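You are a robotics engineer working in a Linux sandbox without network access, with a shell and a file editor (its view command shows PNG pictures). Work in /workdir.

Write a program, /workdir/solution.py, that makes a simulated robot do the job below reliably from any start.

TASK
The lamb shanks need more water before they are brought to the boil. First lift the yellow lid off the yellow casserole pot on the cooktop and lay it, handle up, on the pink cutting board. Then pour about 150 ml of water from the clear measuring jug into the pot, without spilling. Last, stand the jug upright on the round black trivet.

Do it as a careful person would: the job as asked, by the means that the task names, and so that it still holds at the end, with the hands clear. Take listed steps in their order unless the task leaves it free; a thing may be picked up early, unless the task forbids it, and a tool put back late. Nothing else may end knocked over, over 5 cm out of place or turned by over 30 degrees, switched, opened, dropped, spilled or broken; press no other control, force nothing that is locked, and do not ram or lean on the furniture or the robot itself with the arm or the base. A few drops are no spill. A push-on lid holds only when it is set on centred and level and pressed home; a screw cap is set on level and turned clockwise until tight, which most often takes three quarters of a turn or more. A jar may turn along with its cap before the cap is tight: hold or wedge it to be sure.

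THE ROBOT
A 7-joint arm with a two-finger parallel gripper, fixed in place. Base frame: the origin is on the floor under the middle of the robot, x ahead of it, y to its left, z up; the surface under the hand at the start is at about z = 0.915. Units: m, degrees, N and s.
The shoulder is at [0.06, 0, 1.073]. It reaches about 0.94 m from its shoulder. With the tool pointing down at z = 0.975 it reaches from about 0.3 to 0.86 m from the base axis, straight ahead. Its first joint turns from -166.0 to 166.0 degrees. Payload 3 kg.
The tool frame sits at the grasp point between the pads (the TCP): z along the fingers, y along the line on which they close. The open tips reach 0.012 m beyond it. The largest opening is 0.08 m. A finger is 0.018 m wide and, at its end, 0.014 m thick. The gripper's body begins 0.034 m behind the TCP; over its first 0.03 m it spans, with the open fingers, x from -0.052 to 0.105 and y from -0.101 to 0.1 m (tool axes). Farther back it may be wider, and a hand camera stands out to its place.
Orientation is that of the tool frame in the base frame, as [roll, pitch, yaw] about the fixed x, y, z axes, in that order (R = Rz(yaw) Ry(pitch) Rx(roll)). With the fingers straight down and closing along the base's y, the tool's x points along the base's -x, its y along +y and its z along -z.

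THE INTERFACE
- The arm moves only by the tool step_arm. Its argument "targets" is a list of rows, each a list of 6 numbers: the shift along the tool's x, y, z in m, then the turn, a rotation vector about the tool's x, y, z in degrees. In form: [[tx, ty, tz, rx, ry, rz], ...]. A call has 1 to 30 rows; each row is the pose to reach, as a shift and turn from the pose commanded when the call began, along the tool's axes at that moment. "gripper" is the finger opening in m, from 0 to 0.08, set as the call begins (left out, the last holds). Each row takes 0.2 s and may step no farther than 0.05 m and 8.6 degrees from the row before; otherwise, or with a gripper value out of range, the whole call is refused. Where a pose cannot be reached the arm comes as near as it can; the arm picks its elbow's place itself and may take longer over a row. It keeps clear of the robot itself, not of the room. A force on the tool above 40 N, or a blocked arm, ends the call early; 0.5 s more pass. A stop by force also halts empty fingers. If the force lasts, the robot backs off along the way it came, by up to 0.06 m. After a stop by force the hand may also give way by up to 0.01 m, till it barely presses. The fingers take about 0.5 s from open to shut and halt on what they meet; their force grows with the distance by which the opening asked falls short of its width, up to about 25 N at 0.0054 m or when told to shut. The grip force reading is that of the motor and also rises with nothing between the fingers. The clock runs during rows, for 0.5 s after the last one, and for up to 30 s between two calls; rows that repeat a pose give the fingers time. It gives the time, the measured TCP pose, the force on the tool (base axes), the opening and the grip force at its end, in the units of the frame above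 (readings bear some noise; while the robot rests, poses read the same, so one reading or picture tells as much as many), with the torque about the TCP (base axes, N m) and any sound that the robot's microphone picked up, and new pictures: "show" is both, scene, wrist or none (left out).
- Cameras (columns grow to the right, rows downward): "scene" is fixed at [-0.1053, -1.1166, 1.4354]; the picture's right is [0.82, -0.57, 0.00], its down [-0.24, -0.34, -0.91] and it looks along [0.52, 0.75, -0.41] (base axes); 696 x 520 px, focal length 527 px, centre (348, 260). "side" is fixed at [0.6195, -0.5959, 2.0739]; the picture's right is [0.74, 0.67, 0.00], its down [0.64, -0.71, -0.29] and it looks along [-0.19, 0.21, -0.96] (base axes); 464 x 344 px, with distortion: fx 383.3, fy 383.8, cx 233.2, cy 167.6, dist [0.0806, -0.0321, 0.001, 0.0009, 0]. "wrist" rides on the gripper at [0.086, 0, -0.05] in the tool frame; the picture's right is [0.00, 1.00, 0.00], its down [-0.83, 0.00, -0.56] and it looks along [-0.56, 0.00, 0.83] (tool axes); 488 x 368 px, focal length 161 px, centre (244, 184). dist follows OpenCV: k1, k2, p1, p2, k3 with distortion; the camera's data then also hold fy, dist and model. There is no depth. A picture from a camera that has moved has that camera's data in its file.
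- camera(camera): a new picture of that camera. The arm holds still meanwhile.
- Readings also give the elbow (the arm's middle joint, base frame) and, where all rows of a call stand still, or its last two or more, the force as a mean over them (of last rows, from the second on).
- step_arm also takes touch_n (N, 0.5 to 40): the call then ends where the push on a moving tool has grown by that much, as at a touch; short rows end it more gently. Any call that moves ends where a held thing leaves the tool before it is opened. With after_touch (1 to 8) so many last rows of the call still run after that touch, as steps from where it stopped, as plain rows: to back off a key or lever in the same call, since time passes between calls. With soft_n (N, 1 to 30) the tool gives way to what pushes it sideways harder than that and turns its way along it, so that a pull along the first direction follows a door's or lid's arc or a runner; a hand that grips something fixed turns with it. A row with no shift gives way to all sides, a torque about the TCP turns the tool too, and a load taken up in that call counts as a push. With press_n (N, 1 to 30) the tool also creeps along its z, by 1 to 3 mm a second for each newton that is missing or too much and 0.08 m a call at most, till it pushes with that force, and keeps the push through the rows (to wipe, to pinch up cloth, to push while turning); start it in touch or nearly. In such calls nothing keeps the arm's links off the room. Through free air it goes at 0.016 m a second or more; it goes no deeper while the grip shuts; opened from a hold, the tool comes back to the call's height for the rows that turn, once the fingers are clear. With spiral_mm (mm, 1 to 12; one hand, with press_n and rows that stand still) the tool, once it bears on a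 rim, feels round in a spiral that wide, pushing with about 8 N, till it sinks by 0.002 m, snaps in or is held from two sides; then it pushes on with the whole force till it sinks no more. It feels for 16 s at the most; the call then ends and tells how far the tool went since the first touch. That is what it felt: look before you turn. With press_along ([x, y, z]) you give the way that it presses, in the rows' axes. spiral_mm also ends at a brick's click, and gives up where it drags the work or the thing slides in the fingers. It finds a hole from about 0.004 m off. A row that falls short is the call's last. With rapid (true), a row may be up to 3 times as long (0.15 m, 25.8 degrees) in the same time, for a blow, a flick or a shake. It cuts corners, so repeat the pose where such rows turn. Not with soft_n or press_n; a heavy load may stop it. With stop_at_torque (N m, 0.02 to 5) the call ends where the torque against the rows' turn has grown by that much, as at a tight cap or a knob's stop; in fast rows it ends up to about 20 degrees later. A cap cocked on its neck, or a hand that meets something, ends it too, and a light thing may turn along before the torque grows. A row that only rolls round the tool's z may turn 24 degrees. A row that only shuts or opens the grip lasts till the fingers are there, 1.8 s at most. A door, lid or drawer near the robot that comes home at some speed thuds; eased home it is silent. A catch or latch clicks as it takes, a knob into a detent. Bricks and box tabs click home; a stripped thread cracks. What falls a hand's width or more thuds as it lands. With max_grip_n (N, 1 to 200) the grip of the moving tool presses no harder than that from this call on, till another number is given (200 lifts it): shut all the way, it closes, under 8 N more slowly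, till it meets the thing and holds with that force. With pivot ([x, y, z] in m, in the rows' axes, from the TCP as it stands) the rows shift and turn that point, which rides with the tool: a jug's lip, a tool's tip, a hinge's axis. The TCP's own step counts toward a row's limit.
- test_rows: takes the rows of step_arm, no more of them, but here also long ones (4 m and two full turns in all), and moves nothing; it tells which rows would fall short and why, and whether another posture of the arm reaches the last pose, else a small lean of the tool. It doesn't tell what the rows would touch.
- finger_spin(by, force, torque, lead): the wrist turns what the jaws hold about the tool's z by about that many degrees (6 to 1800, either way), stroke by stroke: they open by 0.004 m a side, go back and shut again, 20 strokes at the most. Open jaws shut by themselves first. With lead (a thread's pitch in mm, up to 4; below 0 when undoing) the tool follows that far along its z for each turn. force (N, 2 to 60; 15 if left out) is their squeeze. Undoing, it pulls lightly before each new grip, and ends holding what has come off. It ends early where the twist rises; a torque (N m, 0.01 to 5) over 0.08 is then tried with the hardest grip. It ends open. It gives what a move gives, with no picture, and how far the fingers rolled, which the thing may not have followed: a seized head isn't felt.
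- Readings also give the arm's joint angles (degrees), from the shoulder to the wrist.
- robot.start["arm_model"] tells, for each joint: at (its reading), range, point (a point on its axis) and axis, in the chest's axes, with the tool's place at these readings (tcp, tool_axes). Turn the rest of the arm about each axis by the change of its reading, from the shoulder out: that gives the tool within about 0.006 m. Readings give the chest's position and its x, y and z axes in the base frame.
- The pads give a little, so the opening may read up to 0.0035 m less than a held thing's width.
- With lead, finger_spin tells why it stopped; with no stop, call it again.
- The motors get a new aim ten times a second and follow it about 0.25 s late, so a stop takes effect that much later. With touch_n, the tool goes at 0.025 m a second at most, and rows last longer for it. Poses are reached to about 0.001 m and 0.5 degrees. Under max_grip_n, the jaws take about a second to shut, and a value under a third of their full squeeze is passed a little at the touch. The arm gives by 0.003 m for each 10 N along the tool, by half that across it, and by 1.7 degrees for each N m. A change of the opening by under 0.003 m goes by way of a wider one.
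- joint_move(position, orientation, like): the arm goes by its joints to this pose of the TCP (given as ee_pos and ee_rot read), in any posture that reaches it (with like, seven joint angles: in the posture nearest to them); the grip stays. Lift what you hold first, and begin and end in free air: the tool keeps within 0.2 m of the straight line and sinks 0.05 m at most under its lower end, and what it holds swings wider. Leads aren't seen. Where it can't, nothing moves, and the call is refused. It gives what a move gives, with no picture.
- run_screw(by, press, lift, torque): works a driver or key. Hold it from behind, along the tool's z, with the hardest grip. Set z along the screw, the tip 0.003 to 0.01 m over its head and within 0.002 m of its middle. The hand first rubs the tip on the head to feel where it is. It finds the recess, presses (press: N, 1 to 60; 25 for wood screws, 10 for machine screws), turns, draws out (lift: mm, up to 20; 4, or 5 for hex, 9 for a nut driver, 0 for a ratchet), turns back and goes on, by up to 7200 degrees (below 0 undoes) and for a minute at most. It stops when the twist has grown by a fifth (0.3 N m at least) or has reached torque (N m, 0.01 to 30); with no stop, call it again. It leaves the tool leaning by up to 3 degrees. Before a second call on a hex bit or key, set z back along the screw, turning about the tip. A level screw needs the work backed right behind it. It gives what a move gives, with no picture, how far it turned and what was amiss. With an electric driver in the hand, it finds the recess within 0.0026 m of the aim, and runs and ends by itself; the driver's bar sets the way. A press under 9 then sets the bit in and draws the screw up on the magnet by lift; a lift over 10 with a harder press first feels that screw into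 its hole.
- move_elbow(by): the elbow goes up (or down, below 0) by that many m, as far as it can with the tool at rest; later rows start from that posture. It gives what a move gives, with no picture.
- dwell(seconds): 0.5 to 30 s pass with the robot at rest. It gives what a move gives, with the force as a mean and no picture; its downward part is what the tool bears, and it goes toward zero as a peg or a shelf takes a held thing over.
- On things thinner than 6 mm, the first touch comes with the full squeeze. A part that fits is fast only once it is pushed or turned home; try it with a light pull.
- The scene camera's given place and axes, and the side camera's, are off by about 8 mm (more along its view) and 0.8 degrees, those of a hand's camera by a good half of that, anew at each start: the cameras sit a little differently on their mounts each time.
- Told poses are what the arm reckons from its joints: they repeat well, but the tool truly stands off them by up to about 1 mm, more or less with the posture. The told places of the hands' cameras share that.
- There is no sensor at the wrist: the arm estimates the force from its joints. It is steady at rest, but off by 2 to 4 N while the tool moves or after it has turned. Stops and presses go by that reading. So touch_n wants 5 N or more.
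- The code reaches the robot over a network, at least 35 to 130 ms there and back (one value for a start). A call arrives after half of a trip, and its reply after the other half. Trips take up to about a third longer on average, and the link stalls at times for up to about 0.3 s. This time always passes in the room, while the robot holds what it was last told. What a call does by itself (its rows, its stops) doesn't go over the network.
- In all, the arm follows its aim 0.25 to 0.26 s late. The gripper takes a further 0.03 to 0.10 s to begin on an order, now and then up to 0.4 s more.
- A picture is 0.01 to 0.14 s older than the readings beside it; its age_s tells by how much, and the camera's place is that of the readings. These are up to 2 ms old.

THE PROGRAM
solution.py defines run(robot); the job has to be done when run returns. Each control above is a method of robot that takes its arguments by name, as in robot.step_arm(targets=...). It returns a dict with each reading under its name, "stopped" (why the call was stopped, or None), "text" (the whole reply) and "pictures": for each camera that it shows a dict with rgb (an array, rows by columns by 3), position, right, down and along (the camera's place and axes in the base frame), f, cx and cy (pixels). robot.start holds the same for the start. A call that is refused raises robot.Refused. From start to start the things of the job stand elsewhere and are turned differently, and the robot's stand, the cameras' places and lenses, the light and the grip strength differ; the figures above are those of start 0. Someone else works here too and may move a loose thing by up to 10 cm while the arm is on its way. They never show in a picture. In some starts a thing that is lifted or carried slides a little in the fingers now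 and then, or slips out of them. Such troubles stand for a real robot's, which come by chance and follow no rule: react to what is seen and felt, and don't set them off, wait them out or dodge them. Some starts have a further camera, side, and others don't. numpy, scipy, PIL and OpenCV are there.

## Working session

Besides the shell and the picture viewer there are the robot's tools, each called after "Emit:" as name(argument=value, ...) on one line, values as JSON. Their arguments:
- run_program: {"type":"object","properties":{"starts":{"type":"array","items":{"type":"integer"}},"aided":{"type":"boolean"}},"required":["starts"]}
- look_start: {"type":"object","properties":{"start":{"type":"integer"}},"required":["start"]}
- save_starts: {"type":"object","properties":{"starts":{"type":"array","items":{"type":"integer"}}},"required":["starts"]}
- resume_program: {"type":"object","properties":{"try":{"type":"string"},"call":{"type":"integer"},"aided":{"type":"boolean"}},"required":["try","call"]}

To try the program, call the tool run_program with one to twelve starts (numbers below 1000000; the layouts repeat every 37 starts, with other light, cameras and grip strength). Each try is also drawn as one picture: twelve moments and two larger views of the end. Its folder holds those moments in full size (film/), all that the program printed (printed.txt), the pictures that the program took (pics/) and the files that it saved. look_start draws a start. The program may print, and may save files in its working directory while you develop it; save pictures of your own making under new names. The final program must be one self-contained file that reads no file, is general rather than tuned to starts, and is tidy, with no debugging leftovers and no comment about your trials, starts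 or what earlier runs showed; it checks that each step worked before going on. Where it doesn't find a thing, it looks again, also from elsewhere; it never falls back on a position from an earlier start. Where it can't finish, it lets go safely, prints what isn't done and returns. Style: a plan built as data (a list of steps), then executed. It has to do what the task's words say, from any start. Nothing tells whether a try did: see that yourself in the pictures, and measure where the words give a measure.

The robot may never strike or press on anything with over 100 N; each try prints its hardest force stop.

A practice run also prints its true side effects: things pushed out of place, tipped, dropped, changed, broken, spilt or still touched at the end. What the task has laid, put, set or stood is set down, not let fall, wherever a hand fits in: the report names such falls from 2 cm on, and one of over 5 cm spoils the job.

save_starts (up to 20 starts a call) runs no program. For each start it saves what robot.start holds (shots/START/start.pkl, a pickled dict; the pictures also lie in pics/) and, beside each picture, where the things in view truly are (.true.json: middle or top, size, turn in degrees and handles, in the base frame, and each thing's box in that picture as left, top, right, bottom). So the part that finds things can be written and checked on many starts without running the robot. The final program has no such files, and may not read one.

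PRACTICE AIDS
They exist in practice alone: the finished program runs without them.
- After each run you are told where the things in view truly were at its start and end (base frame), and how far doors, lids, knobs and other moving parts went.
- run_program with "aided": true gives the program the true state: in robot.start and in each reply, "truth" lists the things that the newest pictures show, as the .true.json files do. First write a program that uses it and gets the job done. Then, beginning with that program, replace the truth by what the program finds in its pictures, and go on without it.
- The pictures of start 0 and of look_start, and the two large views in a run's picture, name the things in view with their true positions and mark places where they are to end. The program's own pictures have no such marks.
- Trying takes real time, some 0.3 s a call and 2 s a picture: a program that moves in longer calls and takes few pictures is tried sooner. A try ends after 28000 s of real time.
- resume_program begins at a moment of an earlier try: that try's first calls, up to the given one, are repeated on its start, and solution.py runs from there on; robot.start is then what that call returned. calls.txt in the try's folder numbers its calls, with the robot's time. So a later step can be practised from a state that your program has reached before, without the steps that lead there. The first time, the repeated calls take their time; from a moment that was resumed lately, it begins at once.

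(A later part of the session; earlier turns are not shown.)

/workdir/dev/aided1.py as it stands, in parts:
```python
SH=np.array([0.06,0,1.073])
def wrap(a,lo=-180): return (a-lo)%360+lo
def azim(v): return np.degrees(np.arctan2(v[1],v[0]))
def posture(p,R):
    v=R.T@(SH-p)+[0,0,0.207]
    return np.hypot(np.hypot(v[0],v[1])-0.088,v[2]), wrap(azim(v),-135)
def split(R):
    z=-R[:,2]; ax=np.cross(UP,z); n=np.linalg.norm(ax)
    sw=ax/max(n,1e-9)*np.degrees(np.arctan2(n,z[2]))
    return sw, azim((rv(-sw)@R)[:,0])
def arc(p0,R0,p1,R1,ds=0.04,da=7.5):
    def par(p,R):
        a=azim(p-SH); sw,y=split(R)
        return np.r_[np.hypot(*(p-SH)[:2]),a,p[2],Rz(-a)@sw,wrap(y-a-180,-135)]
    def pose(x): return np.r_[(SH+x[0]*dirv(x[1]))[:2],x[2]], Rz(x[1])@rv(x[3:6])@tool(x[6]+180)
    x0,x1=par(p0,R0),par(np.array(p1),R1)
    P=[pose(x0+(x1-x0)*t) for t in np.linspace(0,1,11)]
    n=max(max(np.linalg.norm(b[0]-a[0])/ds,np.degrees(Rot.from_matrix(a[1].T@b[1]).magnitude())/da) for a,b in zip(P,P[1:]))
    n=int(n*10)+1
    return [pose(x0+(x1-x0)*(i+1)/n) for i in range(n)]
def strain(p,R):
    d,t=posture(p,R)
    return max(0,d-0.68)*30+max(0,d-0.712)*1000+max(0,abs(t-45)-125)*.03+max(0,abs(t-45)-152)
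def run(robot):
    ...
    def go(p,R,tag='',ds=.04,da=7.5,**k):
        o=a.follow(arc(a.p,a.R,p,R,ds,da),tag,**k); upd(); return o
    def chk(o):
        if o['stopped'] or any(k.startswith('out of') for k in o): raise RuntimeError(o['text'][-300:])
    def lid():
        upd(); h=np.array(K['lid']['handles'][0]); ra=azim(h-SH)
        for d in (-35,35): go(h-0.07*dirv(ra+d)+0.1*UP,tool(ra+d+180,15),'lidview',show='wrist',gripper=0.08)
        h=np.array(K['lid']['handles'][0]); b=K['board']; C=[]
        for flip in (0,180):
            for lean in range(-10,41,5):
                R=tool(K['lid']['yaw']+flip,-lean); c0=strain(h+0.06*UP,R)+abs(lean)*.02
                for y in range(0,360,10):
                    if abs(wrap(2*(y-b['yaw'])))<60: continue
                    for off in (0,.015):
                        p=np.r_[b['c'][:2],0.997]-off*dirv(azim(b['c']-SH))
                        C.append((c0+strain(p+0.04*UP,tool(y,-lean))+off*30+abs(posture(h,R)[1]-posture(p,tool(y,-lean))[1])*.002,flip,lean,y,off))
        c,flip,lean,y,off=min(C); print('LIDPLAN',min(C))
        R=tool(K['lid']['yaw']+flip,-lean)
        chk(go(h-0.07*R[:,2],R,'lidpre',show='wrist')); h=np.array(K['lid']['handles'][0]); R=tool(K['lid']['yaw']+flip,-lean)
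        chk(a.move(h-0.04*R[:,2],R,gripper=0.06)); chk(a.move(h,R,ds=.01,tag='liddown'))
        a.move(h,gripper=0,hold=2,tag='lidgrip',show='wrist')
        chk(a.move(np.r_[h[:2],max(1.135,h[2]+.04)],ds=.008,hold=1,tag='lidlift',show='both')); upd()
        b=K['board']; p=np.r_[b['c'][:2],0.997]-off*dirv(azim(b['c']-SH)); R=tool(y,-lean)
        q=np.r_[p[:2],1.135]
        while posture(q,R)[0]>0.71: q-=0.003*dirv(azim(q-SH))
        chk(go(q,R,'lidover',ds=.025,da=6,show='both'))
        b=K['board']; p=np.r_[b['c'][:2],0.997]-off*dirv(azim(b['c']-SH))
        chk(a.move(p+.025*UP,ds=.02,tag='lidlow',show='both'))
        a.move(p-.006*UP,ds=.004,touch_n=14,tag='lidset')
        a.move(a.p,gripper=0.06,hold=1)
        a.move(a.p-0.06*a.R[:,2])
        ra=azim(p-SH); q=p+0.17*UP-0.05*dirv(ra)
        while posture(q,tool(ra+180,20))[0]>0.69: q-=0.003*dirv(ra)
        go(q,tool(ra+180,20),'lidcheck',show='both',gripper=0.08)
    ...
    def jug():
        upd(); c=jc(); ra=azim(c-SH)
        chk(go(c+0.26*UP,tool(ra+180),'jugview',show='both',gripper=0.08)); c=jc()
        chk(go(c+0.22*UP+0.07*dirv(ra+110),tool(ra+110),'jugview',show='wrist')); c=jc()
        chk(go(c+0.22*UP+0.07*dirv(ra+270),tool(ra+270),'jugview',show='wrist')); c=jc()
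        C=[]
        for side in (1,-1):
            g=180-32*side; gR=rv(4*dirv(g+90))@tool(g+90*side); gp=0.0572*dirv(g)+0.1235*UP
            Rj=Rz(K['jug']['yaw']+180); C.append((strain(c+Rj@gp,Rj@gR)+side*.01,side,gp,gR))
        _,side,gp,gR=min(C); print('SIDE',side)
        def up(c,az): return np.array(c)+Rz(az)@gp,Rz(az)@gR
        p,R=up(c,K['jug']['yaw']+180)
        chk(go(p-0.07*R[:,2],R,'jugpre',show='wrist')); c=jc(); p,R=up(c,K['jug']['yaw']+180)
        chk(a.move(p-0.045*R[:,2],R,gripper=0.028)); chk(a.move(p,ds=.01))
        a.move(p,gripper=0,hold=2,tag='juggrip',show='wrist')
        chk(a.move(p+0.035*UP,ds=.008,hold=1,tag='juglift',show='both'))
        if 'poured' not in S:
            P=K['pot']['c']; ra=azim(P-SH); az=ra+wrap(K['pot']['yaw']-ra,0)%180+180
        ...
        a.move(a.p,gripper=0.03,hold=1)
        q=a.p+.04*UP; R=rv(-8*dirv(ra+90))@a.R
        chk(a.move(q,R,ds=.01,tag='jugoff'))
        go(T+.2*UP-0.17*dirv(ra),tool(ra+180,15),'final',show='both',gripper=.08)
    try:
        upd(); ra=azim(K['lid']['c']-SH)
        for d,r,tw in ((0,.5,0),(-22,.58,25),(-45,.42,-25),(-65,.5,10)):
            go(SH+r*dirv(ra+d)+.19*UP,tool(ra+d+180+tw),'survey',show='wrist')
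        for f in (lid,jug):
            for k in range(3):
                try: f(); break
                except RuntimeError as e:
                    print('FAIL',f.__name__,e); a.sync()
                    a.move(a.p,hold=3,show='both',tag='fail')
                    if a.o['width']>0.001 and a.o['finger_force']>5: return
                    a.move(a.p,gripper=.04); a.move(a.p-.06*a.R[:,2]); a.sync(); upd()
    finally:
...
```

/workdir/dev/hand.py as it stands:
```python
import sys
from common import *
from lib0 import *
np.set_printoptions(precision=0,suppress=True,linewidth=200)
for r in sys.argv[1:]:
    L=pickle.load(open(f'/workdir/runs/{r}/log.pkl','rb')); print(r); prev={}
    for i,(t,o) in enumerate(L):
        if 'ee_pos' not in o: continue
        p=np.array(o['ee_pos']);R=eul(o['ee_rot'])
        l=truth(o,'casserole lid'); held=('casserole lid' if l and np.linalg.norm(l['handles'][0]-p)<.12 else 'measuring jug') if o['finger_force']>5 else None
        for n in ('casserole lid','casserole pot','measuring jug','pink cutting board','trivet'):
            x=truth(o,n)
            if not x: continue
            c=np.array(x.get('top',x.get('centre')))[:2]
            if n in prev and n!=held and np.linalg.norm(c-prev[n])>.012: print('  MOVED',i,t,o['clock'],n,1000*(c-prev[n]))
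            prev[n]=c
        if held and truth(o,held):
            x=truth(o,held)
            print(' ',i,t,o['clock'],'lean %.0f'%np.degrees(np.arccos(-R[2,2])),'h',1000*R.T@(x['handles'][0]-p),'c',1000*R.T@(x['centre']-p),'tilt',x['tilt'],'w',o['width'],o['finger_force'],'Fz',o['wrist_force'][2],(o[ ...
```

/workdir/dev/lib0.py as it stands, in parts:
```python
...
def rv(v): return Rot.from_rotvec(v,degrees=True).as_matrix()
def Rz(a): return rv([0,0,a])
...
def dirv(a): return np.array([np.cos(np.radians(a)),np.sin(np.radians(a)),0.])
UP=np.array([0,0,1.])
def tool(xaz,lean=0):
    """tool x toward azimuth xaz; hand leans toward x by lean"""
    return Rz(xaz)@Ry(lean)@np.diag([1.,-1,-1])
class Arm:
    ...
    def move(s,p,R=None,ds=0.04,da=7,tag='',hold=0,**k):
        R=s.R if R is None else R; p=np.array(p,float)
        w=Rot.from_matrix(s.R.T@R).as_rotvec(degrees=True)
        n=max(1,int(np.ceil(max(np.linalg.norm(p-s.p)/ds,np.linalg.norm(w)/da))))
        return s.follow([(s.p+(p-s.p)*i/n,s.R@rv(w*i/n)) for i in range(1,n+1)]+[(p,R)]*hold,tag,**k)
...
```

```bash
cd /workdir
python3 - <<'E'
s=open('dev/aided1.py').read()
i=s.index('def arc('); j=s.index('def strain')
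s=s[:i]+'''def arc(p0,R0,p1,R1,ds=0.04,da=7.5,G=None):
    gp,gR=G or (np.zeros(3),tool(0))
    def par(p,R):
        O=R@gR.T; c=p-O@gp; a=azim(c-SH); sw,y=split(O@tool(0))
        return np.r_[np.hypot(*(c-SH)[:2]),a,c[2],Rz(-a)@sw,y-a]
    def pose(x):
        O=Rz(x[1])@rv(x[3:6])@Rz(x[6])
        return np.r_[(SH+x[0]*dirv(x[1]))[:2],x[2]]+O@gp,O@gR
    x0,x1=par(p0,R0),par(np.array(p1),R1)
    tw=posture(p1,R1)[1]-posture(p0,R0)[1]; x1[6]=x0[6]+tw+wrap(x1[6]-x0[6]-tw)
    P=[pose(x0+(x1-x0)*t) for t in np.linspace(0,1,11)]
    n=max(max(np.linalg.norm(b[0]-a[0])/ds,np.degrees(Rot.from_matrix(a[1].T@b[1]).magnitude())/da) for a,b in zip(P,P[1:]))
    n=int(n*10)+1
    return [pose(x0+(x1-x0)*(i+1)/n) for i in range(n)]
'''+s[j:]
s=s.replace("arc(a.p,a.R,p,R,ds,da)","arc(a.p,a.R,p,R,ds,da,K.get('G') if a.o['finger_force']>5 else None)")
s=s.replace("chk(a.move(h-0.04*R[:,2],R,gripper=0.06));","chk(a.move(h-0.03*R[:,2],R,gripper=0.038)); h=h-(.0145 if abs(lean)<15 else .013)*UP; K['G']=(np.zeros(3),tool(0,-lean));")
s=s.replace("max(1.135,h[2]+.04)","1.125").replace("1.135","1.125").replace("0.997","0.983")
s=s.replace("for off in (0,.015):","for off in (0,.015,.03):")
s=s.replace("C.append((c0+","ky=K['pot']['yaw']+105; c1=max(0,(p-K['pot']['c'])@dirv(ky)+.671+(abs(.142*np.cos(np.radians(y-ky)))**1.5+abs(.104*np.sin(np.radians(y-ky)))**1.5)**(2/3)-.905)*300\n                        C.append((c1+c0+")
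s=s.replace("print('SIDE',side)","print('SIDE',side); K['G']=(gp,gR)")
s=s.replace("        for f in (lid,jug):","""        b=K['board']['c']; ra=azim(b-SH); r=min(.68,np.hypot(*(b-SH)[:2])-.05)
        for d in (-12,10): go(SH+r*dirv(ra+d)+.12*UP,tool(ra+180-d,8),'boardview',show='wrist')
        for f in (lid,jug):""")
s=s.replace("a.move(a.p,gripper=0.06,hold=1)","a.move(a.p,gripper=0.045,hold=1)")
open('dev/aided1.py','w').write(s)
E
cat dev/lib0.py dev/aided1.py > solution.py
```

```text
(no output)
```

Emit:
run_program(starts=[2,3,4,5,7,9,10,14,19,24,30,34], aided=true)

```text
start 2: the program ran to its end; ended at 112 s after 50 calls; force stops 0; side effects: spilled 106 ml or g; casserole lid was dragged, not carried; something was spilt; picture: runs/010_start2/film.png
truly, at the start (base frame, m): casserole lid middle [0.778, 0.341, 1.06], turned -119.0 degrees; pink cutting board middle [0.891, -0.011, 0.922], turned 9.0 degrees; measuring jug middle [0.37, 0.095, 0.987], turned -90.0 degrees; casserole pot middle [0.771, 0.384, 0.97], turned -105.0 degrees; trivet top [0.369, -0.133, 0.933], turned -5.0 degrees; mushroom gills middle [0.638, -0.297, 0.958], turned -70.0 degrees; mushroom gills middle [0.634, -0.31, 0.958], turned -70.0 degrees; mushroom gills middle [0.655, -0.288, 0.958], turned -70.0 degrees; mushroom stem middle [0.665, -0.315, 0.969], turned -70.0 degrees; mushroom gills middle [0.64, -0.33, 0.958], turned -70.0 degrees; mushroom gills middle [0.674, -0.284, 0.958], turned -70.0 degrees; trivet middle [0.369, -0.133, 0.924], turned -5.0 degrees; mushroom gills middle [0.65, -0.344, 0.958], turned -70.0 degrees; mushroom gills middle [0.685, -0.291, 0.958], turned -70.0 degrees; portobello mushroom middle [0.665,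 -0.315, 0.951], turned -70.0 degrees; mushroom gills middle [0.663, -0.346, 0.958], turned -70.0 degrees
truly, at the end (base frame, m): casserole lid middle [0.788, 0.301, 1.05], turned -136.0 degrees; pink cutting board middle [0.891, -0.011, 0.922], turned 9.0 degrees; measuring jug middle [0.373, -0.12, 1.005], turned 27.0 degrees; casserole pot middle [0.771, 0.384, 0.97], turned -105.0 degrees; trivet top [0.369, -0.133, 0.933], turned -5.0 degrees; trivet middle [0.369, -0.133, 0.924], turned -5.0 degrees
truly, parts that move: front right burner knob turns from 0 (shut) to 190 (open) degrees: 0 at the start, 0 to 0 on the way, 0 at the end; back right burner knob turns from 0 (shut) to 190 (open) degrees: 0 at the start, 0 to 0 on the way, 0 at the end; top kitchen unit drawer slides from 0 (shut) to 635 (open) mm: 0 at the start, 0 to 0 on the way, 0 at the end; oven dial turns from 0 (shut) to 240 (open) degrees: 0 at the start, 0 to 0 on the way, 0 at the end

start 3: the program ran to its end; ended at 92 s after 47 calls; force stops 3, the hardest at 46 N; side effects: none; picture: runs/010_start3/film.png
truly, at the start (base frame, m): casserole lid middle [0.45, 0.58, 1.06], turned -74.0 degrees; pink cutting board middle [0.781, 0.386, 0.922], turned -153.0 degrees; measuring jug middle [0.436, 0.171, 0.987], turned 165.0 degrees; casserole pot middle [0.415, 0.604, 0.97], turned -60.0 degrees; trivet top [0.544, -0.075, 0.933], turned -14.0 degrees; trivet middle [0.544, -0.075, 0.924], turned -14.0 degrees
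truly, at the end (base frame, m): casserole lid middle [0.373, 0.271, 1.017], turned -166.0 degrees; pink cutting board middle [0.781, 0.386, 0.922], turned -153.0 degrees; measuring jug middle [0.412, 0.177, 0.987], turned 155.0 degrees; casserole pot middle [0.415, 0.604, 0.97], turned -60.0 degrees; trivet top [0.544, -0.075, 0.933], turned -14.0 degrees; onion wedge middle [0.364, 0.554, 0.969], turned 89.0 degrees; front right burner knob middle [0.179, 0.278, 0.848], turned to 0.0 degrees (shut 0.0, open 190.0); lamb shank middle [0.401, 0.555, 0.952], turned -56.0 degrees; trivet middle [0.544, -0.075, 0.924], turned -14.0 degrees; lamb shank middle [0.462, 0.591, 0.952], turned 121.0 degrees; onion wedge middle [0.337, 0.599, 0.97], turned 116.0 degrees; top kitchen unit drawer middle [0.597, 0.164, 0.79], slid to 0.0 (shut 0.0, open 0.635); back right burner knob middle [0.108, 0.349, 0.848], turned to 0.0 degrees (shut 0.0, open 190.0); onion wedge middle [0.378, 0.633, 0.981], turned -103.0 degrees
truly, parts that move: top kitchen unit drawer slides from 0 (shut) to 635 (open) mm: 0 at the start, 0 to 0 on the way, 0 at the end; front right burner knob turns from 0 (shut) to 190 (open) degrees: 0 at the start, 0 to 0 on the way, 0 at the end; back right burner knob turns from 0 (shut) to 190 (open) degrees: 0 at the start, 0 to 0 on the way, 0 at the end

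start 4: the program ran to its end; ended at 117 s after 47 calls; force stops 0; side effects: casserole lid was let fall 4 cm into its place; picture: runs/010_start4/film.png
truly, at the start (base frame, m): casserole lid middle [0.728, -0.159, 1.06], turned -119.0 degrees; pink cutting board middle [0.696, -0.45, 0.922], turned 76.0 degrees; measuring jug middle [0.349, -0.412, 0.987], turned 160.0 degrees; casserole pot middle [0.721, -0.116, 0.97], turned -105.0 degrees; trivet top [0.305, -0.647, 0.933], turned 143.0 degrees; onion wedge middle [0.649, -0.116, 0.969], turned 44.0 degrees; onion wedge middle [0.662, -0.065, 0.97], turned 72.0 degrees
truly, at the end (base frame, m): casserole lid middle [0.696, -0.42, 0.966], turned -178.0 degrees; pink cutting board middle [0.696, -0.45, 0.922], turned 76.0 degrees; measuring jug middle [0.319, -0.65, 1.005], turned -22.0 degrees; casserole pot middle [0.721, -0.116, 0.97], turned -105.0 degrees; trivet top [0.305, -0.647, 0.933], turned 143.0 degrees; trivet middle [0.305, -0.647, 0.924], turned 143.0 degrees; front right burner knob middle [0.324, -0.18, 0.848], turned to 0.0 degrees (shut 0.0, open 190.0)
truly, parts that move: top kitchen unit drawer slides from 0 (shut) to 635 (open) mm: 0 at the start, 0 to 0 on the way, 0 at the end; front right burner knob turns from 0 (shut) to 190 (open) degrees: 0 at the start, 0 to 0 on the way, 0 at the end; back right burner knob turns from 0 (shut) to 190 (open) degrees: 0 at the start, 0 to 0 on the way, 0 at the end; oven dial turns from 0 (shut) to 240 (open) degrees: 0 at the start, 0 to 0 on the way, 0 at the end; back left burner knob turns from 0 (shut) to 190 (open) degrees: 0 at the start, 0 to 0 on the way, 0 at the end

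start 5: the program ran to its end; ended at 120 s after 46 calls; force stops 0; side effects: none; picture: runs/010_start5/film.png
truly, at the start (base frame, m): casserole lid middle [0.678, -0.159, 1.06], turned -119.0 degrees; pink cutting board middle [0.71, -0.552, 0.922], turned -93.0 degrees; measuring jug middle [0.264, -0.352, 0.987], turned -17.0 degrees; casserole pot middle [0.671, -0.116, 0.97], turned -105.0 degrees; trivet top [0.266, -0.658, 0.933], turned -13.0 degrees
truly, at the end (base frame, m): casserole lid middle [0.711, -0.551, 0.966], turned -50.0 degrees; pink cutting board middle [0.71, -0.552, 0.922], turned -93.0 degrees; measuring jug middle [0.282, -0.662, 1.005], turned -21.0 degrees; casserole pot middle [0.671, -0.116, 0.97], turned -105.0 degrees; trivet top [0.266, -0.658, 0.933], turned -13.0 degrees; trivet middle [0.266, -0.658, 0.924], turned -13.0 degrees; top kitchen unit drawer middle [0.488, -0.556, 0.79], slid to 0.0 (shut 0.0, open 0.635)
truly, parts that move: top kitchen unit drawer slides from 0 (shut) to 635 (open) mm: 0 at the start, 0 to 0 on the way, 0 at the end; front right burner knob turns from 0 (shut) to 190 (open) degrees: 0 at the start, 0 to 0 on the way, 0 at the end; back right burner knob turns from 0 (shut) to 190 (open) degrees: 0 at the start, 0 to 0 on the way, 0 at the end; oven dial turns from 0 (shut) to 240 (open) degrees: 0 at the start, 0 to 0 on the way, 0 at the end; back left burner knob turns from 0 (shut) to 190 (open) degrees: 0 at the start, 0 to 0 on the way, 0 at the end

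start 7: the program ran to its end; ended at 112 s after 50 calls; force stops 0; side effects: spilled 144 ml or g; something was spilt; picture: runs/010_start7/film.png
truly, at the start (base frame, m): casserole lid middle [0.45, 0.579, 1.06], turned -74.0 degrees; pink cutting board middle [0.782, 0.443, 0.922], turned 140.0 degrees; measuring jug middle [0.576, 0.128, 0.987], turned 45.0 degrees; casserole pot middle [0.415, 0.604, 0.97], turned -60.0 degrees; trivet top [0.637, -0.152, 0.933], turned 20.0 degrees; onion wedge middle [0.364, 0.554, 0.969], turned 89.0 degrees
truly, at the end (base frame, m): casserole lid middle [0.453, 0.578, 1.059], turned -75.0 degrees; pink cutting board middle [0.782, 0.443, 0.922], turned 140.0 degrees; measuring jug middle [0.65, -0.142, 1.005], turned 28.0 degrees; casserole pot middle [0.415, 0.604, 0.97], turned -60.0 degrees; trivet top [0.637, -0.152, 0.933], turned 20.0 degrees; trivet middle [0.637, -0.152, 0.924], turned 20.0 degrees; mushroom gills middle [0.803, 0.029, 0.958], turned -25.0 degrees; mushroom gills middle [0.809, 0.017, 0.958], turned -25.0 degrees; mushroom gills middle [0.808, 0.048, 0.958], turned -25.0 degrees; mushroom gills middle [0.828, 0.007, 0.958], turned -25.0 degrees; mushroom stem middle [0.834, 0.035, 0.969], turned -25.0 degrees; mushroom gills middle [0.819, 0.063, 0.958], turned -25.0 degrees; mushroom gills middle [0.844, 0.004, 0.958], turned -25.0 degrees; portobello mushroom middle [0.834, 0.035, 0.951], turned -25.0 degrees; mushroom gills middle [0.832, 0.067, 0.958], turned -25.0 degrees; mushroom gills middle [0.855, 0.013, 0.958], turned -25.0 degrees
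truly, parts that move: top kitchen unit drawer slides from 0 (shut) to 635 (open) mm: 0 at the start, 0 to 0 on the way, 0 at the end; back right burner knob turns from 0 (shut) to 190 (open) degrees: 0 at the start, 0 to 0 on the way, 0 at the end; front right burner knob turns from 0 (shut) to 190 (open) degrees: 0 at the start, 0 to 0 on the way, 0 at the end; oven dial turns from 0 (shut) to 240 (open) degrees: 0 at the start, 0 to 0 on the way, 0 at the end

start 9: the program ran to its end; ended at 107 s after 44 calls; force stops 0; side effects: none; picture: runs/010_start9/film.png
truly, at the start (base frame, m): casserole lid middle [0.678, -0.209, 1.06], turned -119.0 degrees; pink cutting board middle [0.662, -0.536, 0.922], turned -32.0 degrees; measuring jug middle [0.307, -0.439, 0.987], turned 55.0 degrees; casserole pot middle [0.671, -0.167, 0.97], turned -105.0 degrees; trivet top [0.315, -0.703, 0.933], turned -48.0 degrees; onion wedge middle [0.612, -0.115, 0.97], turned 72.0 degrees; onion wedge middle [0.665, -0.12, 0.981], turned -148.0 degrees; onion wedge middle [0.599, -0.166, 0.969], turned 44.0 degrees; lamb shank middle [0.626, -0.192, 0.952], turned -101.0 degrees; lamb shank middle [0.689, -0.09, 0.956], turned 162.0 degrees
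truly, at the end (base frame, m): casserole lid middle [0.663, -0.536, 0.966], turned -80.0 degrees; pink cutting board middle [0.662, -0.536, 0.922], turned -32.0 degrees; measuring jug middle [0.321, -0.69, 1.005], turned 72.0 degrees; casserole pot middle [0.671, -0.167, 0.97], turned -105.0 degrees; trivet top [0.315, -0.703, 0.933], turned -48.0 degrees; trivet middle [0.315, -0.703, 0.924], turned -48.0 degrees; top kitchen unit drawer middle [0.488, -0.606, 0.79], slid to 0.0 (shut 0.0, open 0.635); front right burner knob middle [0.274, -0.23, 0.848], turned to 0.0 degrees (shut 0.0, open 190.0); mushroom gills middle [0.538, -0.847, 0.958], turned -70.0 degrees
truly, parts that move: front right burner knob turns from 0 (shut) to 190 (open) degrees: 0 at the start, 0 to 0 on the way, 0 at the end; top kitchen unit drawer slides from 0 (shut) to 635 (open) mm: 0 at the start, 0 to 0 on the way, 0 at the end; back right burner knob turns from 0 (shut) to 190 (open) degrees: 0 at the start, 0 to 0 on the way, 0 at the end; oven dial turns from 0 (shut) to 240 (open) degrees: 0 at the start, 0 to 0 on the way, 0 at the end

start 10: the program ran to its end; ended at 114 s after 45 calls; force stops 0; side effects: none; picture: runs/010_start10/film.png
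truly, at the start (base frame, m): casserole lid middle [0.678, -0.159, 1.06], turned -119.0 degrees; pink cutting board middle [0.631, -0.575, 0.922], turned -39.0 degrees; measuring jug middle [0.339, -0.342, 0.987], turned -33.0 degrees; casserole pot middle [0.671, -0.116, 0.97], turned -105.0 degrees; trivet top [0.3, -0.726, 0.933], turned 135.0 degrees; onion wedge middle [0.599, -0.116, 0.969], turned 44.0 degrees; onion wedge middle [0.612, -0.065, 0.97], turned 72.0 degrees; lamb shank middle [0.626, -0.142, 0.952], turned -101.0 degrees
truly, at the end (base frame, m): casserole lid middle [0.631, -0.575, 0.966], turned -80.0 degrees; pink cutting board middle [0.631, -0.575, 0.922], turned -39.0 degrees; measuring jug middle [0.288, -0.715, 1.005], turned 138.0 degrees; casserole pot middle [0.671, -0.116, 0.97], turned -105.0 degrees; trivet top [0.3, -0.726, 0.933], turned 135.0 degrees; trivet middle [0.3, -0.726, 0.924], turned 135.0 degrees; mushroom gills middle [0.538, -0.797, 0.958], turned -70.0 degrees; mushroom gills middle [0.555, -0.788, 0.958], turned -70.0 degrees; mushroom gills middle [0.534, -0.81, 0.958], turned -70.0 degrees; top kitchen unit drawer middle [0.488, -0.556, 0.79], slid to 0.0 (shut 0.0, open 0.635); mushroom gills middle [0.574, -0.784, 0.958], turned -70.0 degrees; mushroom gills middle [0.54, -0.83, 0.958], turned -70.0 degrees; mushroom stem middle [0.565, -0.815, 0.969], turned -70.0 degrees; portobello mushroom middle [0.565, -0.815, 0.951], turned -70.0 degrees; mushroom gills middle [0.585, -0.791, 0.958], turned -70.0 degrees; mushroom gills middle [0.55, -0.844, 0.958], turned -70.0 degrees
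truly, parts that move: top kitchen unit drawer slides from 0 (shut) to 635 (open) mm: 0 at the start, 0 to 0 on the way, 0 at the end; front right burner knob turns from 0 (shut) to 190 (open) degrees: 0 at the start, 0 to 0 on the way, 0 at the end; back right burner knob turns from 0 (shut) to 190 (open) degrees: 0 at the start, 0 to 0 on the way, 0 at the end; oven dial turns from 0 (shut) to 240 (open) degrees: 0 at the start, 0 to 0 on the way, 0 at the end

start 14: the program ran to its end; ended at 33 s after 16 calls; force stops 0; side effects: casserole lid is still touched; picture: runs/010_start14/film.png
truly, at the start (base frame, m): casserole lid middle [0.209, 0.728, 1.06], turned -29.0 degrees; pink cutting board middle [0.539, 0.722, 0.922], turned -115.0 degrees; measuring jug middle [0.373, 0.461, 0.987], turned -174.0 degrees; casserole pot middle [0.166, 0.721, 0.97], turned -15.0 degrees; trivet top [0.744, 0.388, 0.933], turned 81.0 degrees
truly, at the end (base frame, m): casserole lid middle [0.232, 0.733, 1.101], turned -10.0 degrees; pink cutting board middle [0.539, 0.722, 0.922], turned -115.0 degrees; measuring jug middle [0.373, 0.461, 0.987], turned -174.0 degrees; casserole pot middle [0.166, 0.721, 0.97], turned -15.0 degrees; trivet top [0.744, 0.388, 0.933], turned 81.0 degrees; onion wedge middle [0.12, 0.715, 0.981], turned -58.0 degrees; lamb shank middle [0.089, 0.739, 0.956], turned -108.0 degrees
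truly, parts that move: back right burner knob turns from 0 (shut) to 190 (open) degrees: 0 at the start, 0 to 0 on the way, 0 at the end; top kitchen unit drawer slides from 0 (shut) to 635 (open) mm: 0 at the start, 0 to 0 on the way, 0 at the end

start 19: the program ran to its end; ended at 96 s after 43 calls; force stops 1, the hardest at 65 N; side effects: casserole lid on the floor; water jug is still touched; casserole lid was dropped, not set down; picture: runs/010_start19/film.png
truly, at the start (base frame, m): casserole lid middle [0.678, -0.159, 1.06], turned -119.0 degrees; pink cutting board middle [0.658, -0.464, 0.922], turned -99.0 degrees; measuring jug middle [0.251, -0.403, 0.987], turned 173.0 degrees; casserole pot middle [0.671, -0.116, 0.97], turned -105.0 degrees; trivet top [0.268, -0.604, 0.933], turned 10.0 degrees
truly, at the end (base frame, m): casserole lid middle [-0.189, -1.109, 0.038], turned 27.0 degrees; pink cutting board middle [0.658, -0.464, 0.922], turned -99.0 degrees; measuring jug middle [0.425, -0.046, 1.035], turned 73.0 degrees; casserole pot middle [0.671, -0.116, 0.97], turned -105.0 degrees; trivet top [0.267, -0.604, 0.933], turned 10.0 degrees; onion wedge middle [0.612, -0.065, 0.97], turned 71.0 degrees; back right burner knob middle [0.274, -0.08, 0.848], turned to 0.0 degrees (shut 0.0, open 190.0); onion wedge middle [0.665, -0.07, 0.981], turned -148.0 degrees; oven dial middle [0.274, 0.13, 0.848], turned to 0.0 degrees (shut 0.0, open 240.0); lamb shank middle [0.689, -0.039, 0.956], turned 162.0 degrees; back left burner knob middle [0.274, 0.34, 0.848], turned to 0.0 degrees (shut 0.0, open 190.0)
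truly, parts that move: back right burner knob turns from 0 (shut) to 190 (open) degrees: 0 at the start, 0 to 0 on the way, 0 at the end; front right burner knob turns from 0 (shut) to 190 (open) degrees: 0 at the start, 0 to 0 on the way, 0 at the end; oven dial turns from 0 (shut) to 240 (open) degrees: 0 at the start, 0 to 0 on the way, 0 at the end; back left burner knob turns from 0 (shut) to 190 (open) degrees: 0 at the start, 0 to 0 on the way, 0 at the end

start 24: the program ran to its end; ended at 110 s after 44 calls; force stops 0; side effects: none; picture: runs/010_start24/film.png
truly, at the start (base frame, m): casserole lid middle [0.678, -0.159, 1.06], turned -119.0 degrees; pink cutting board middle [0.641, -0.56, 0.922], turned -20.0 degrees; measuring jug middle [0.372, -0.421, 0.987], turned 46.0 degrees; casserole pot middle [0.671, -0.117, 0.97], turned -105.0 degrees; trivet top [0.324, -0.753, 0.933], turned 131.0 degrees
truly, at the end (base frame, m): casserole lid middle [0.641, -0.559, 0.966], turned -80.0 degrees; pink cutting board middle [0.641, -0.56, 0.922], turned -20.0 degrees; measuring jug middle [0.318, -0.742, 1.005], turned 122.0 degrees; casserole pot middle [0.671, -0.117, 0.97], turned -105.0 degrees; trivet top [0.324, -0.753, 0.933], turned 131.0 degrees; trivet middle [0.324, -0.753, 0.924], turned 131.0 degrees; mushroom gills middle [0.538, -0.797, 0.958], turned -70.0 degrees; mushroom gills middle [0.534, -0.81, 0.958], turned -70.0 degrees; mushroom gills middle [0.555, -0.788, 0.958], turned -70.0 degrees; mushroom gills middle [0.54, -0.831, 0.958], turned -70.0 degrees; mushroom gills middle [0.574, -0.784, 0.958], turned -70.0 degrees; mushroom stem middle [0.565, -0.815, 0.969], turned -70.0 degrees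; top kitchen unit drawer middle [0.488, -0.556, 0.79], slid to 0.0 (shut 0.0, open 0.635); portobello mushroom middle [0.565, -0.815, 0.951], turned -70.0 degrees; mushroom gills middle [0.55, -0.844, 0.958], turned -70.0 degrees; mushroom gills middle [0.585, -0.791, 0.958], turned -70.0 degrees
truly, parts that move: top kitchen unit drawer slides from 0 (shut) to 635 (open) mm: 0 at the start, 0 to 0 on the way, 0 at the end; front right burner knob turns from 0 (shut) to 190 (open) degrees: 0 at the start, 0 to 0 on the way, 0 at the end; back right burner knob turns from 0 (shut) to 190 (open) degrees: 0 at the start, 0 to 0 on the way, 0 at the end

start 30: the program ran to its end; ended at 35 s after 17 calls; force stops 0; side effects: casserole lid is still touched; picture: runs/010_start30/film.png
truly, at the start (base frame, m): casserole lid middle [0.45, 0.721, 1.06], turned -74.0 degrees; pink cutting board middle [0.74, 0.403, 0.922], turned -160.0 degrees; measuring jug middle [0.333, 0.366, 0.987], turned 91.0 degrees; casserole pot middle [0.415, 0.746, 0.97], turned -60.0 degrees; trivet top [0.557, 0.038, 0.933], turned 131.0 degrees
truly, at the end (base frame, m): casserole lid middle [0.478, 0.691, 1.101], turned -48.0 degrees; pink cutting board middle [0.74, 0.403, 0.922], turned -160.0 degrees; measuring jug middle [0.333, 0.366, 0.987], turned 91.0 degrees; casserole pot middle [0.415, 0.746, 0.97], turned -60.0 degrees; trivet top [0.557, 0.038, 0.933], turned 131.0 degrees; onion wedge middle [0.364, 0.695, 0.969], turned 89.0 degrees; onion wedge middle [0.378, 0.774, 0.981], turned -103.0 degrees; lamb shank middle [0.401, 0.696, 0.952], turned -56.0 degrees; onion wedge middle [0.338, 0.741, 0.97], turned 116.0 degrees
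truly, parts that move: front right burner knob turns from 0 (shut) to 190 (open) degrees: 0 at the start, 0 to 0 on the way, 0 at the end; top kitchen unit drawer slides from 0 (shut) to 635 (open) mm: 0 at the start, 0 to 0 on the way, 0 at the end

start 34: the program ran to its end; ended at 111 s after 45 calls; force stops 0; side effects: none; picture: runs/010_start34/film.png
truly, at the start (base frame, m): casserole lid middle [0.728, -0.109, 1.06], turned -119.0 degrees; pink cutting board middle [0.711, -0.524, 0.922], turned 117.0 degrees; measuring jug middle [0.444, -0.369, 0.987], turned 6.0 degrees; casserole pot middle [0.721, -0.066, 0.97], turned -105.0 degrees; trivet top [0.42, -0.557, 0.933], turned -2.0 degrees; onion wedge middle [0.662, -0.015, 0.97], turned 72.0 degrees; onion wedge middle [0.715, -0.02, 0.981], turned -148.0 degrees; onion wedge middle [0.649, -0.066, 0.969], turned 44.0 degrees; lamb shank middle [0.676, -0.092, 0.952], turned -101.0 degrees; lamb shank middle [0.739, 0.011, 0.956], turned 162.0 degrees
truly, at the end (base frame, m): casserole lid middle [0.709, -0.525, 0.966], turned -30.0 degrees; pink cutting board middle [0.711, -0.524, 0.922], turned 117.0 degrees; measuring jug middle [0.436, -0.558, 1.005], turned -12.0 degrees; casserole pot middle [0.721, -0.066, 0.97], turned -105.0 degrees; trivet top [0.42, -0.557, 0.933], turned -2.0 degrees; trivet middle [0.42, -0.557, 0.924], turned -2.0 degrees; front right burner knob middle [0.324, -0.13, 0.848], turned to 0.0 degrees (shut 0.0, open 190.0)
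truly, parts that move: front right burner knob turns from 0 (shut) to 190 (open) degrees: 0 at the start, 0 to 0 on the way, 0 at the end; back right burner knob turns from 0 (shut) to 190 (open) degrees: 0 at the start, 0 to 0 on the way, 0 at the end; second kitchen unit drawer slides from 0 (shut) to 635 (open) mm: 0 at the start, 0 to 0 on the way, 0 at the end; oven dial turns from 0 (shut) to 240 (open) degrees: 0 at the start, 0 to 0 on the way, 0 at the end
```

```bash
cd /workdir
cd dev; for s in 2 3 4 7 14 19 30; do python3 hand.py 010_start$s | grep -v -E 'stage|tilt 50|top|triv|jug(lift|grip|set)' | head -14| cut -c1-170; grep -E 'PLAN|FAIL|out of' ../runs/010_start$s/printed.txt | grep -v FAIL | cut -c1-170; done
```

```text
010_start2
  36 pretilt 72.8 lean 46 h [ 52. -25.  43.] c [ 6. 41. 54.] tilt 49 w 0.0029 27.8 Fz -4.5 
  MOVED 37 over 75.8 casserole lid [ 10. -40.]
  37 over 75.8 lean 47 h [ 48. -24.  47.] c [ 3. 41. 54.] tilt 47 w 0.0029 28.0 Fz -2.2 
  38  77.3 lean 54 h [ 48. -24.  47.] c [ 2. 42. 54.] tilt 55 w 0.0029 27.8 Fz -2.5 
  41 after 89.2 lean 47 h [ 48. -25.  46.] c [ 2. 42. 54.] tilt 47 w 0.0029 27.8 Fz -2.6 
  42  92.3 lean 47 h [ 48. -25.  49.] c [ 2. 41. 55.] tilt 47 w 0.0029 27.8 Fz -1.9 
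LIDPLAN (np.float64(21.831542083548655), 0, -10, 220, 0.03)
out of reach, approached as far as the arm can: row 2 (row 2: the arm is stretched; short by 0.007 m and 1.0 degrees)
LIDPLAN (np.float64(21.831542083548655), 0, -10, 220, 0.03)
out of reach, approached as far as the arm can: row 2 (row 2: the arm is stretched; short by 0.008 m and 1.0 degrees)
LIDPLAN (np.float64(21.831542083548655), 0, -10, 220, 0.03)
out of reach, approached as far as the arm can: row 2 (row 2: the arm is stretched; short by 0.008 m and 1.0 degrees)
010_start3
  12 lidgrip 24.9 lean 10 h [ -2.   0. -14.] c [-0.  3. 17.] tilt 8 w 0.0027 36.3 Fz -2.0 
  13 lidlift 27.1 lean 10 h [ -3.   0. -14.] c [ 0.  4. 17.] tilt 8 w 0.0025 35.8 Fz -18.3 
  14 lidover 31.1 lean 10 h [ -3.  -0. -14.] c [-0.  3. 17.] tilt 8 w 0.0025 36.5 Fz -17.8 
  15 lidlow 33.0 lean 10 h [ -3.  -0. -15.] c [ 0.  4. 17.] tilt 8 w 0.0025 36.0 Fz -17.3 
  MOVED 17  36.4 casserole lid [-14.   7.]
  MOVED 19 lidcheck 39.0 casserole lid [-37.   8.]
  MOVED 20 jugview 41.2 casserole lid [-260. -183.]
  MOVED 21 jugview 43.9 casserole lid [-6. 40.]
  MOVED 22 jugview 48.6 casserole lid [   6. -132.]
  MOVED 23 jugview 49.6 casserole lid [ 10. -19.]
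  MOVED 24 jugpre 52.2 casserole lid [-58. 139.]
  MOVED 24 jugpre 52.2 measuring jug [-30.  26.]
  MOVED 29 jugview 58.2 casserole lid [ 42. -87.]
LIDPLAN (np.float64(1.28934480187117), 0, -10, 240, 0.03)
010_start4
  12 lidgrip 23.1 lean 10 h [ -3.   1. -14.] c [-0.  4. 17.] tilt 8 w 0.0029 37.2 Fz -0.7 
  13 lidlift 25.5 lean 10 h [ -3.  -0. -15.] c [-1.  4. 16.] tilt 8 w 0.0026 36.6 Fz -16.4 
  14 lidover 29.6 lean 10 h [ -3.   0. -14.] c [ 0.  3. 16.] tilt 8 w 0.0026 37.2 Fz -16.6 
  15 lidlow 32.1 lean 10 h [ -3.   0. -14.] c [-0.  4. 17.] tilt 8 w 0.0026 37.0 Fz -16.2 
  MOVED 17  36.5 casserole lid [-1. 14.]
  34  79.3 lean 55 h [ 51. -26.  41.] c [ 6. 40. 52.] tilt 58 w 0.0029 36.5 Fz -3.9 
LIDPLAN (np.float64(0.2765206685894083), 0, -10, 180, 0)
010_start7
  35 pretilt 70.6 lean 46 h [ 51. -25.  42.] c [ 7. 41. 53.] tilt 49 w 0.0027 32.4 Fz -7.6 
  37  75.8 lean 55 h [ 51. -26.  43.] c [ 6. 41. 53.] tilt 57 w 0.0027 32.4 Fz -3.7 
LIDPLAN (np.float64(7.4736445915963134), 0, 15, 350, 0.03)
out of reach, approached as far as the arm can: row 5 (row 5: the arm is stretched; short by 0.005 m and 2.0 degrees)
LIDPLAN (np.float64(7.4736445915963134), 0, 15, 350, 0.03)
out of reach, approached as far as the arm can: row 5 (row 5: the arm is stretched; short by 0.005 m and 2.0 degrees)
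LIDPLAN (np.float64(7.4736445915963134), 0, 15, 350, 0.03)
out of reach, approached as far as the arm can: row 5 (row 5: the arm is stretched; short by 0.005 m and 2.0 degrees)
010_start14
  12 lidgrip 26.8 lean 40 h [ 8.  0. -7.] c [-9. -3. 19.] tilt 8 w 0.0221 29.0 Fz 4.0 
  13 lidlift 28.9 lean 40 h [ 9.  0. -5.] c [-11.  -1.  20.] tilt 4 w 0.0221 29.1 Fz -16.1 
  14 lidover 30.5 lean 40 h [ 8. -0. -5.] c [-11.   0.  20.] tilt 3 w 0.0221 29.1 Fz -15.2 
  15 lidover 31.4 lean 40 h [ 8. -0. -5.] c [-10.  -0.  20.] tilt 3 w 0.0221 28.6 Fz -15.7 
  16 fail 32.8 lean 40 h [ 8. -0. -5.] c [-11.  -1.  20.] tilt 3 w 0.0221 29.1 Fz -15.6 
LIDPLAN (np.float64(2.1721154255965955), 180, 40, 30, 0)
out of reach, approached as far as the arm can: row 1 (row 1: the arm is stretched; short by 0.006 m and 5.0 degrees)
010_start19
  12 lidgrip 26.6 lean 5 h [ -1.  -0. -16.] c [-1.  3. 16.] tilt 8 w 0.0012 39.0 Fz 2.3 
  13 lidlift 29.6 lean 5 h [ -1.  -0. -16.] c [-2.  3. 16.] tilt 8 w 0.0012 39.3 Fz -14.4 
  14 lidover 33.6 lean 5 h [ -2.   0. -15.] c [-1.  4. 16.] tilt 7 w 0.0012 39.3 Fz -15.2 
  15 lidlow 36.2 lean 5 h [ -2.  -0. -15.] c [-1.  3. 16.] tilt 7 w 0.0009 39.4 Fz -14.4 
  MOVED 17  39.6 casserole lid [-10.  14.]
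  MOVED 19 lidcheck 43.2 casserole lid [-3. 38.]
  MOVED 20 jugview 45.9 casserole lid [-344.   21.]
  MOVED 21 jugview 48.5 casserole lid [42.  9.]
  MOVED 22 jugview 53.1 casserole lid [-136.  -18.]
  MOVED 23 jugview 54.2 casserole lid [-20. -12.]
  MOVED 24 jugpre 57.5 casserole lid [56. -6.]
  MOVED 25  58.8 casserole lid [-29. -15.]
  MOVED 29  64.2 casserole lid [-638. -370.]
LIDPLAN (np.float64(0.11441746597647211), 0, -5, 210, 0)
010_start30
  13 lidgrip 27.9 lean 40 h [ 8.  1. -6.] c [-10.  -4.  19.] tilt 8 w 0.0223 25.3 Fz 6.4 
  14 lidlift 30.6 lean 40 h [ 8.  1. -6.] c [-11.  -2.  20.] tilt 6 w 0.0221 25.4 Fz -15.7 
  15 lidover 32.3 lean 40 h [ 7.  1. -6.] c [-12.   0.  21.] tilt 3 w 0.022 25.0 Fz -13.8 
  16 lidover 33.5 lean 40 h [ 7. -0. -4.] c [-12.  -0.  20.] tilt 3 w 0.022 24.7 Fz -15.9 
  17 fail 34.9 lean 40 h [ 7.  0. -6.] c [-12.   1.  20.] tilt 3 w 0.022 25.4 Fz -13.9 
LIDPLAN (np.float64(26.546789828187876), 180, 40, 320, 0)
out of reach, approached as far as the arm can: row 2 (row 2: the arm is stretched; short by 0.011 m and 6.0 degrees)
```

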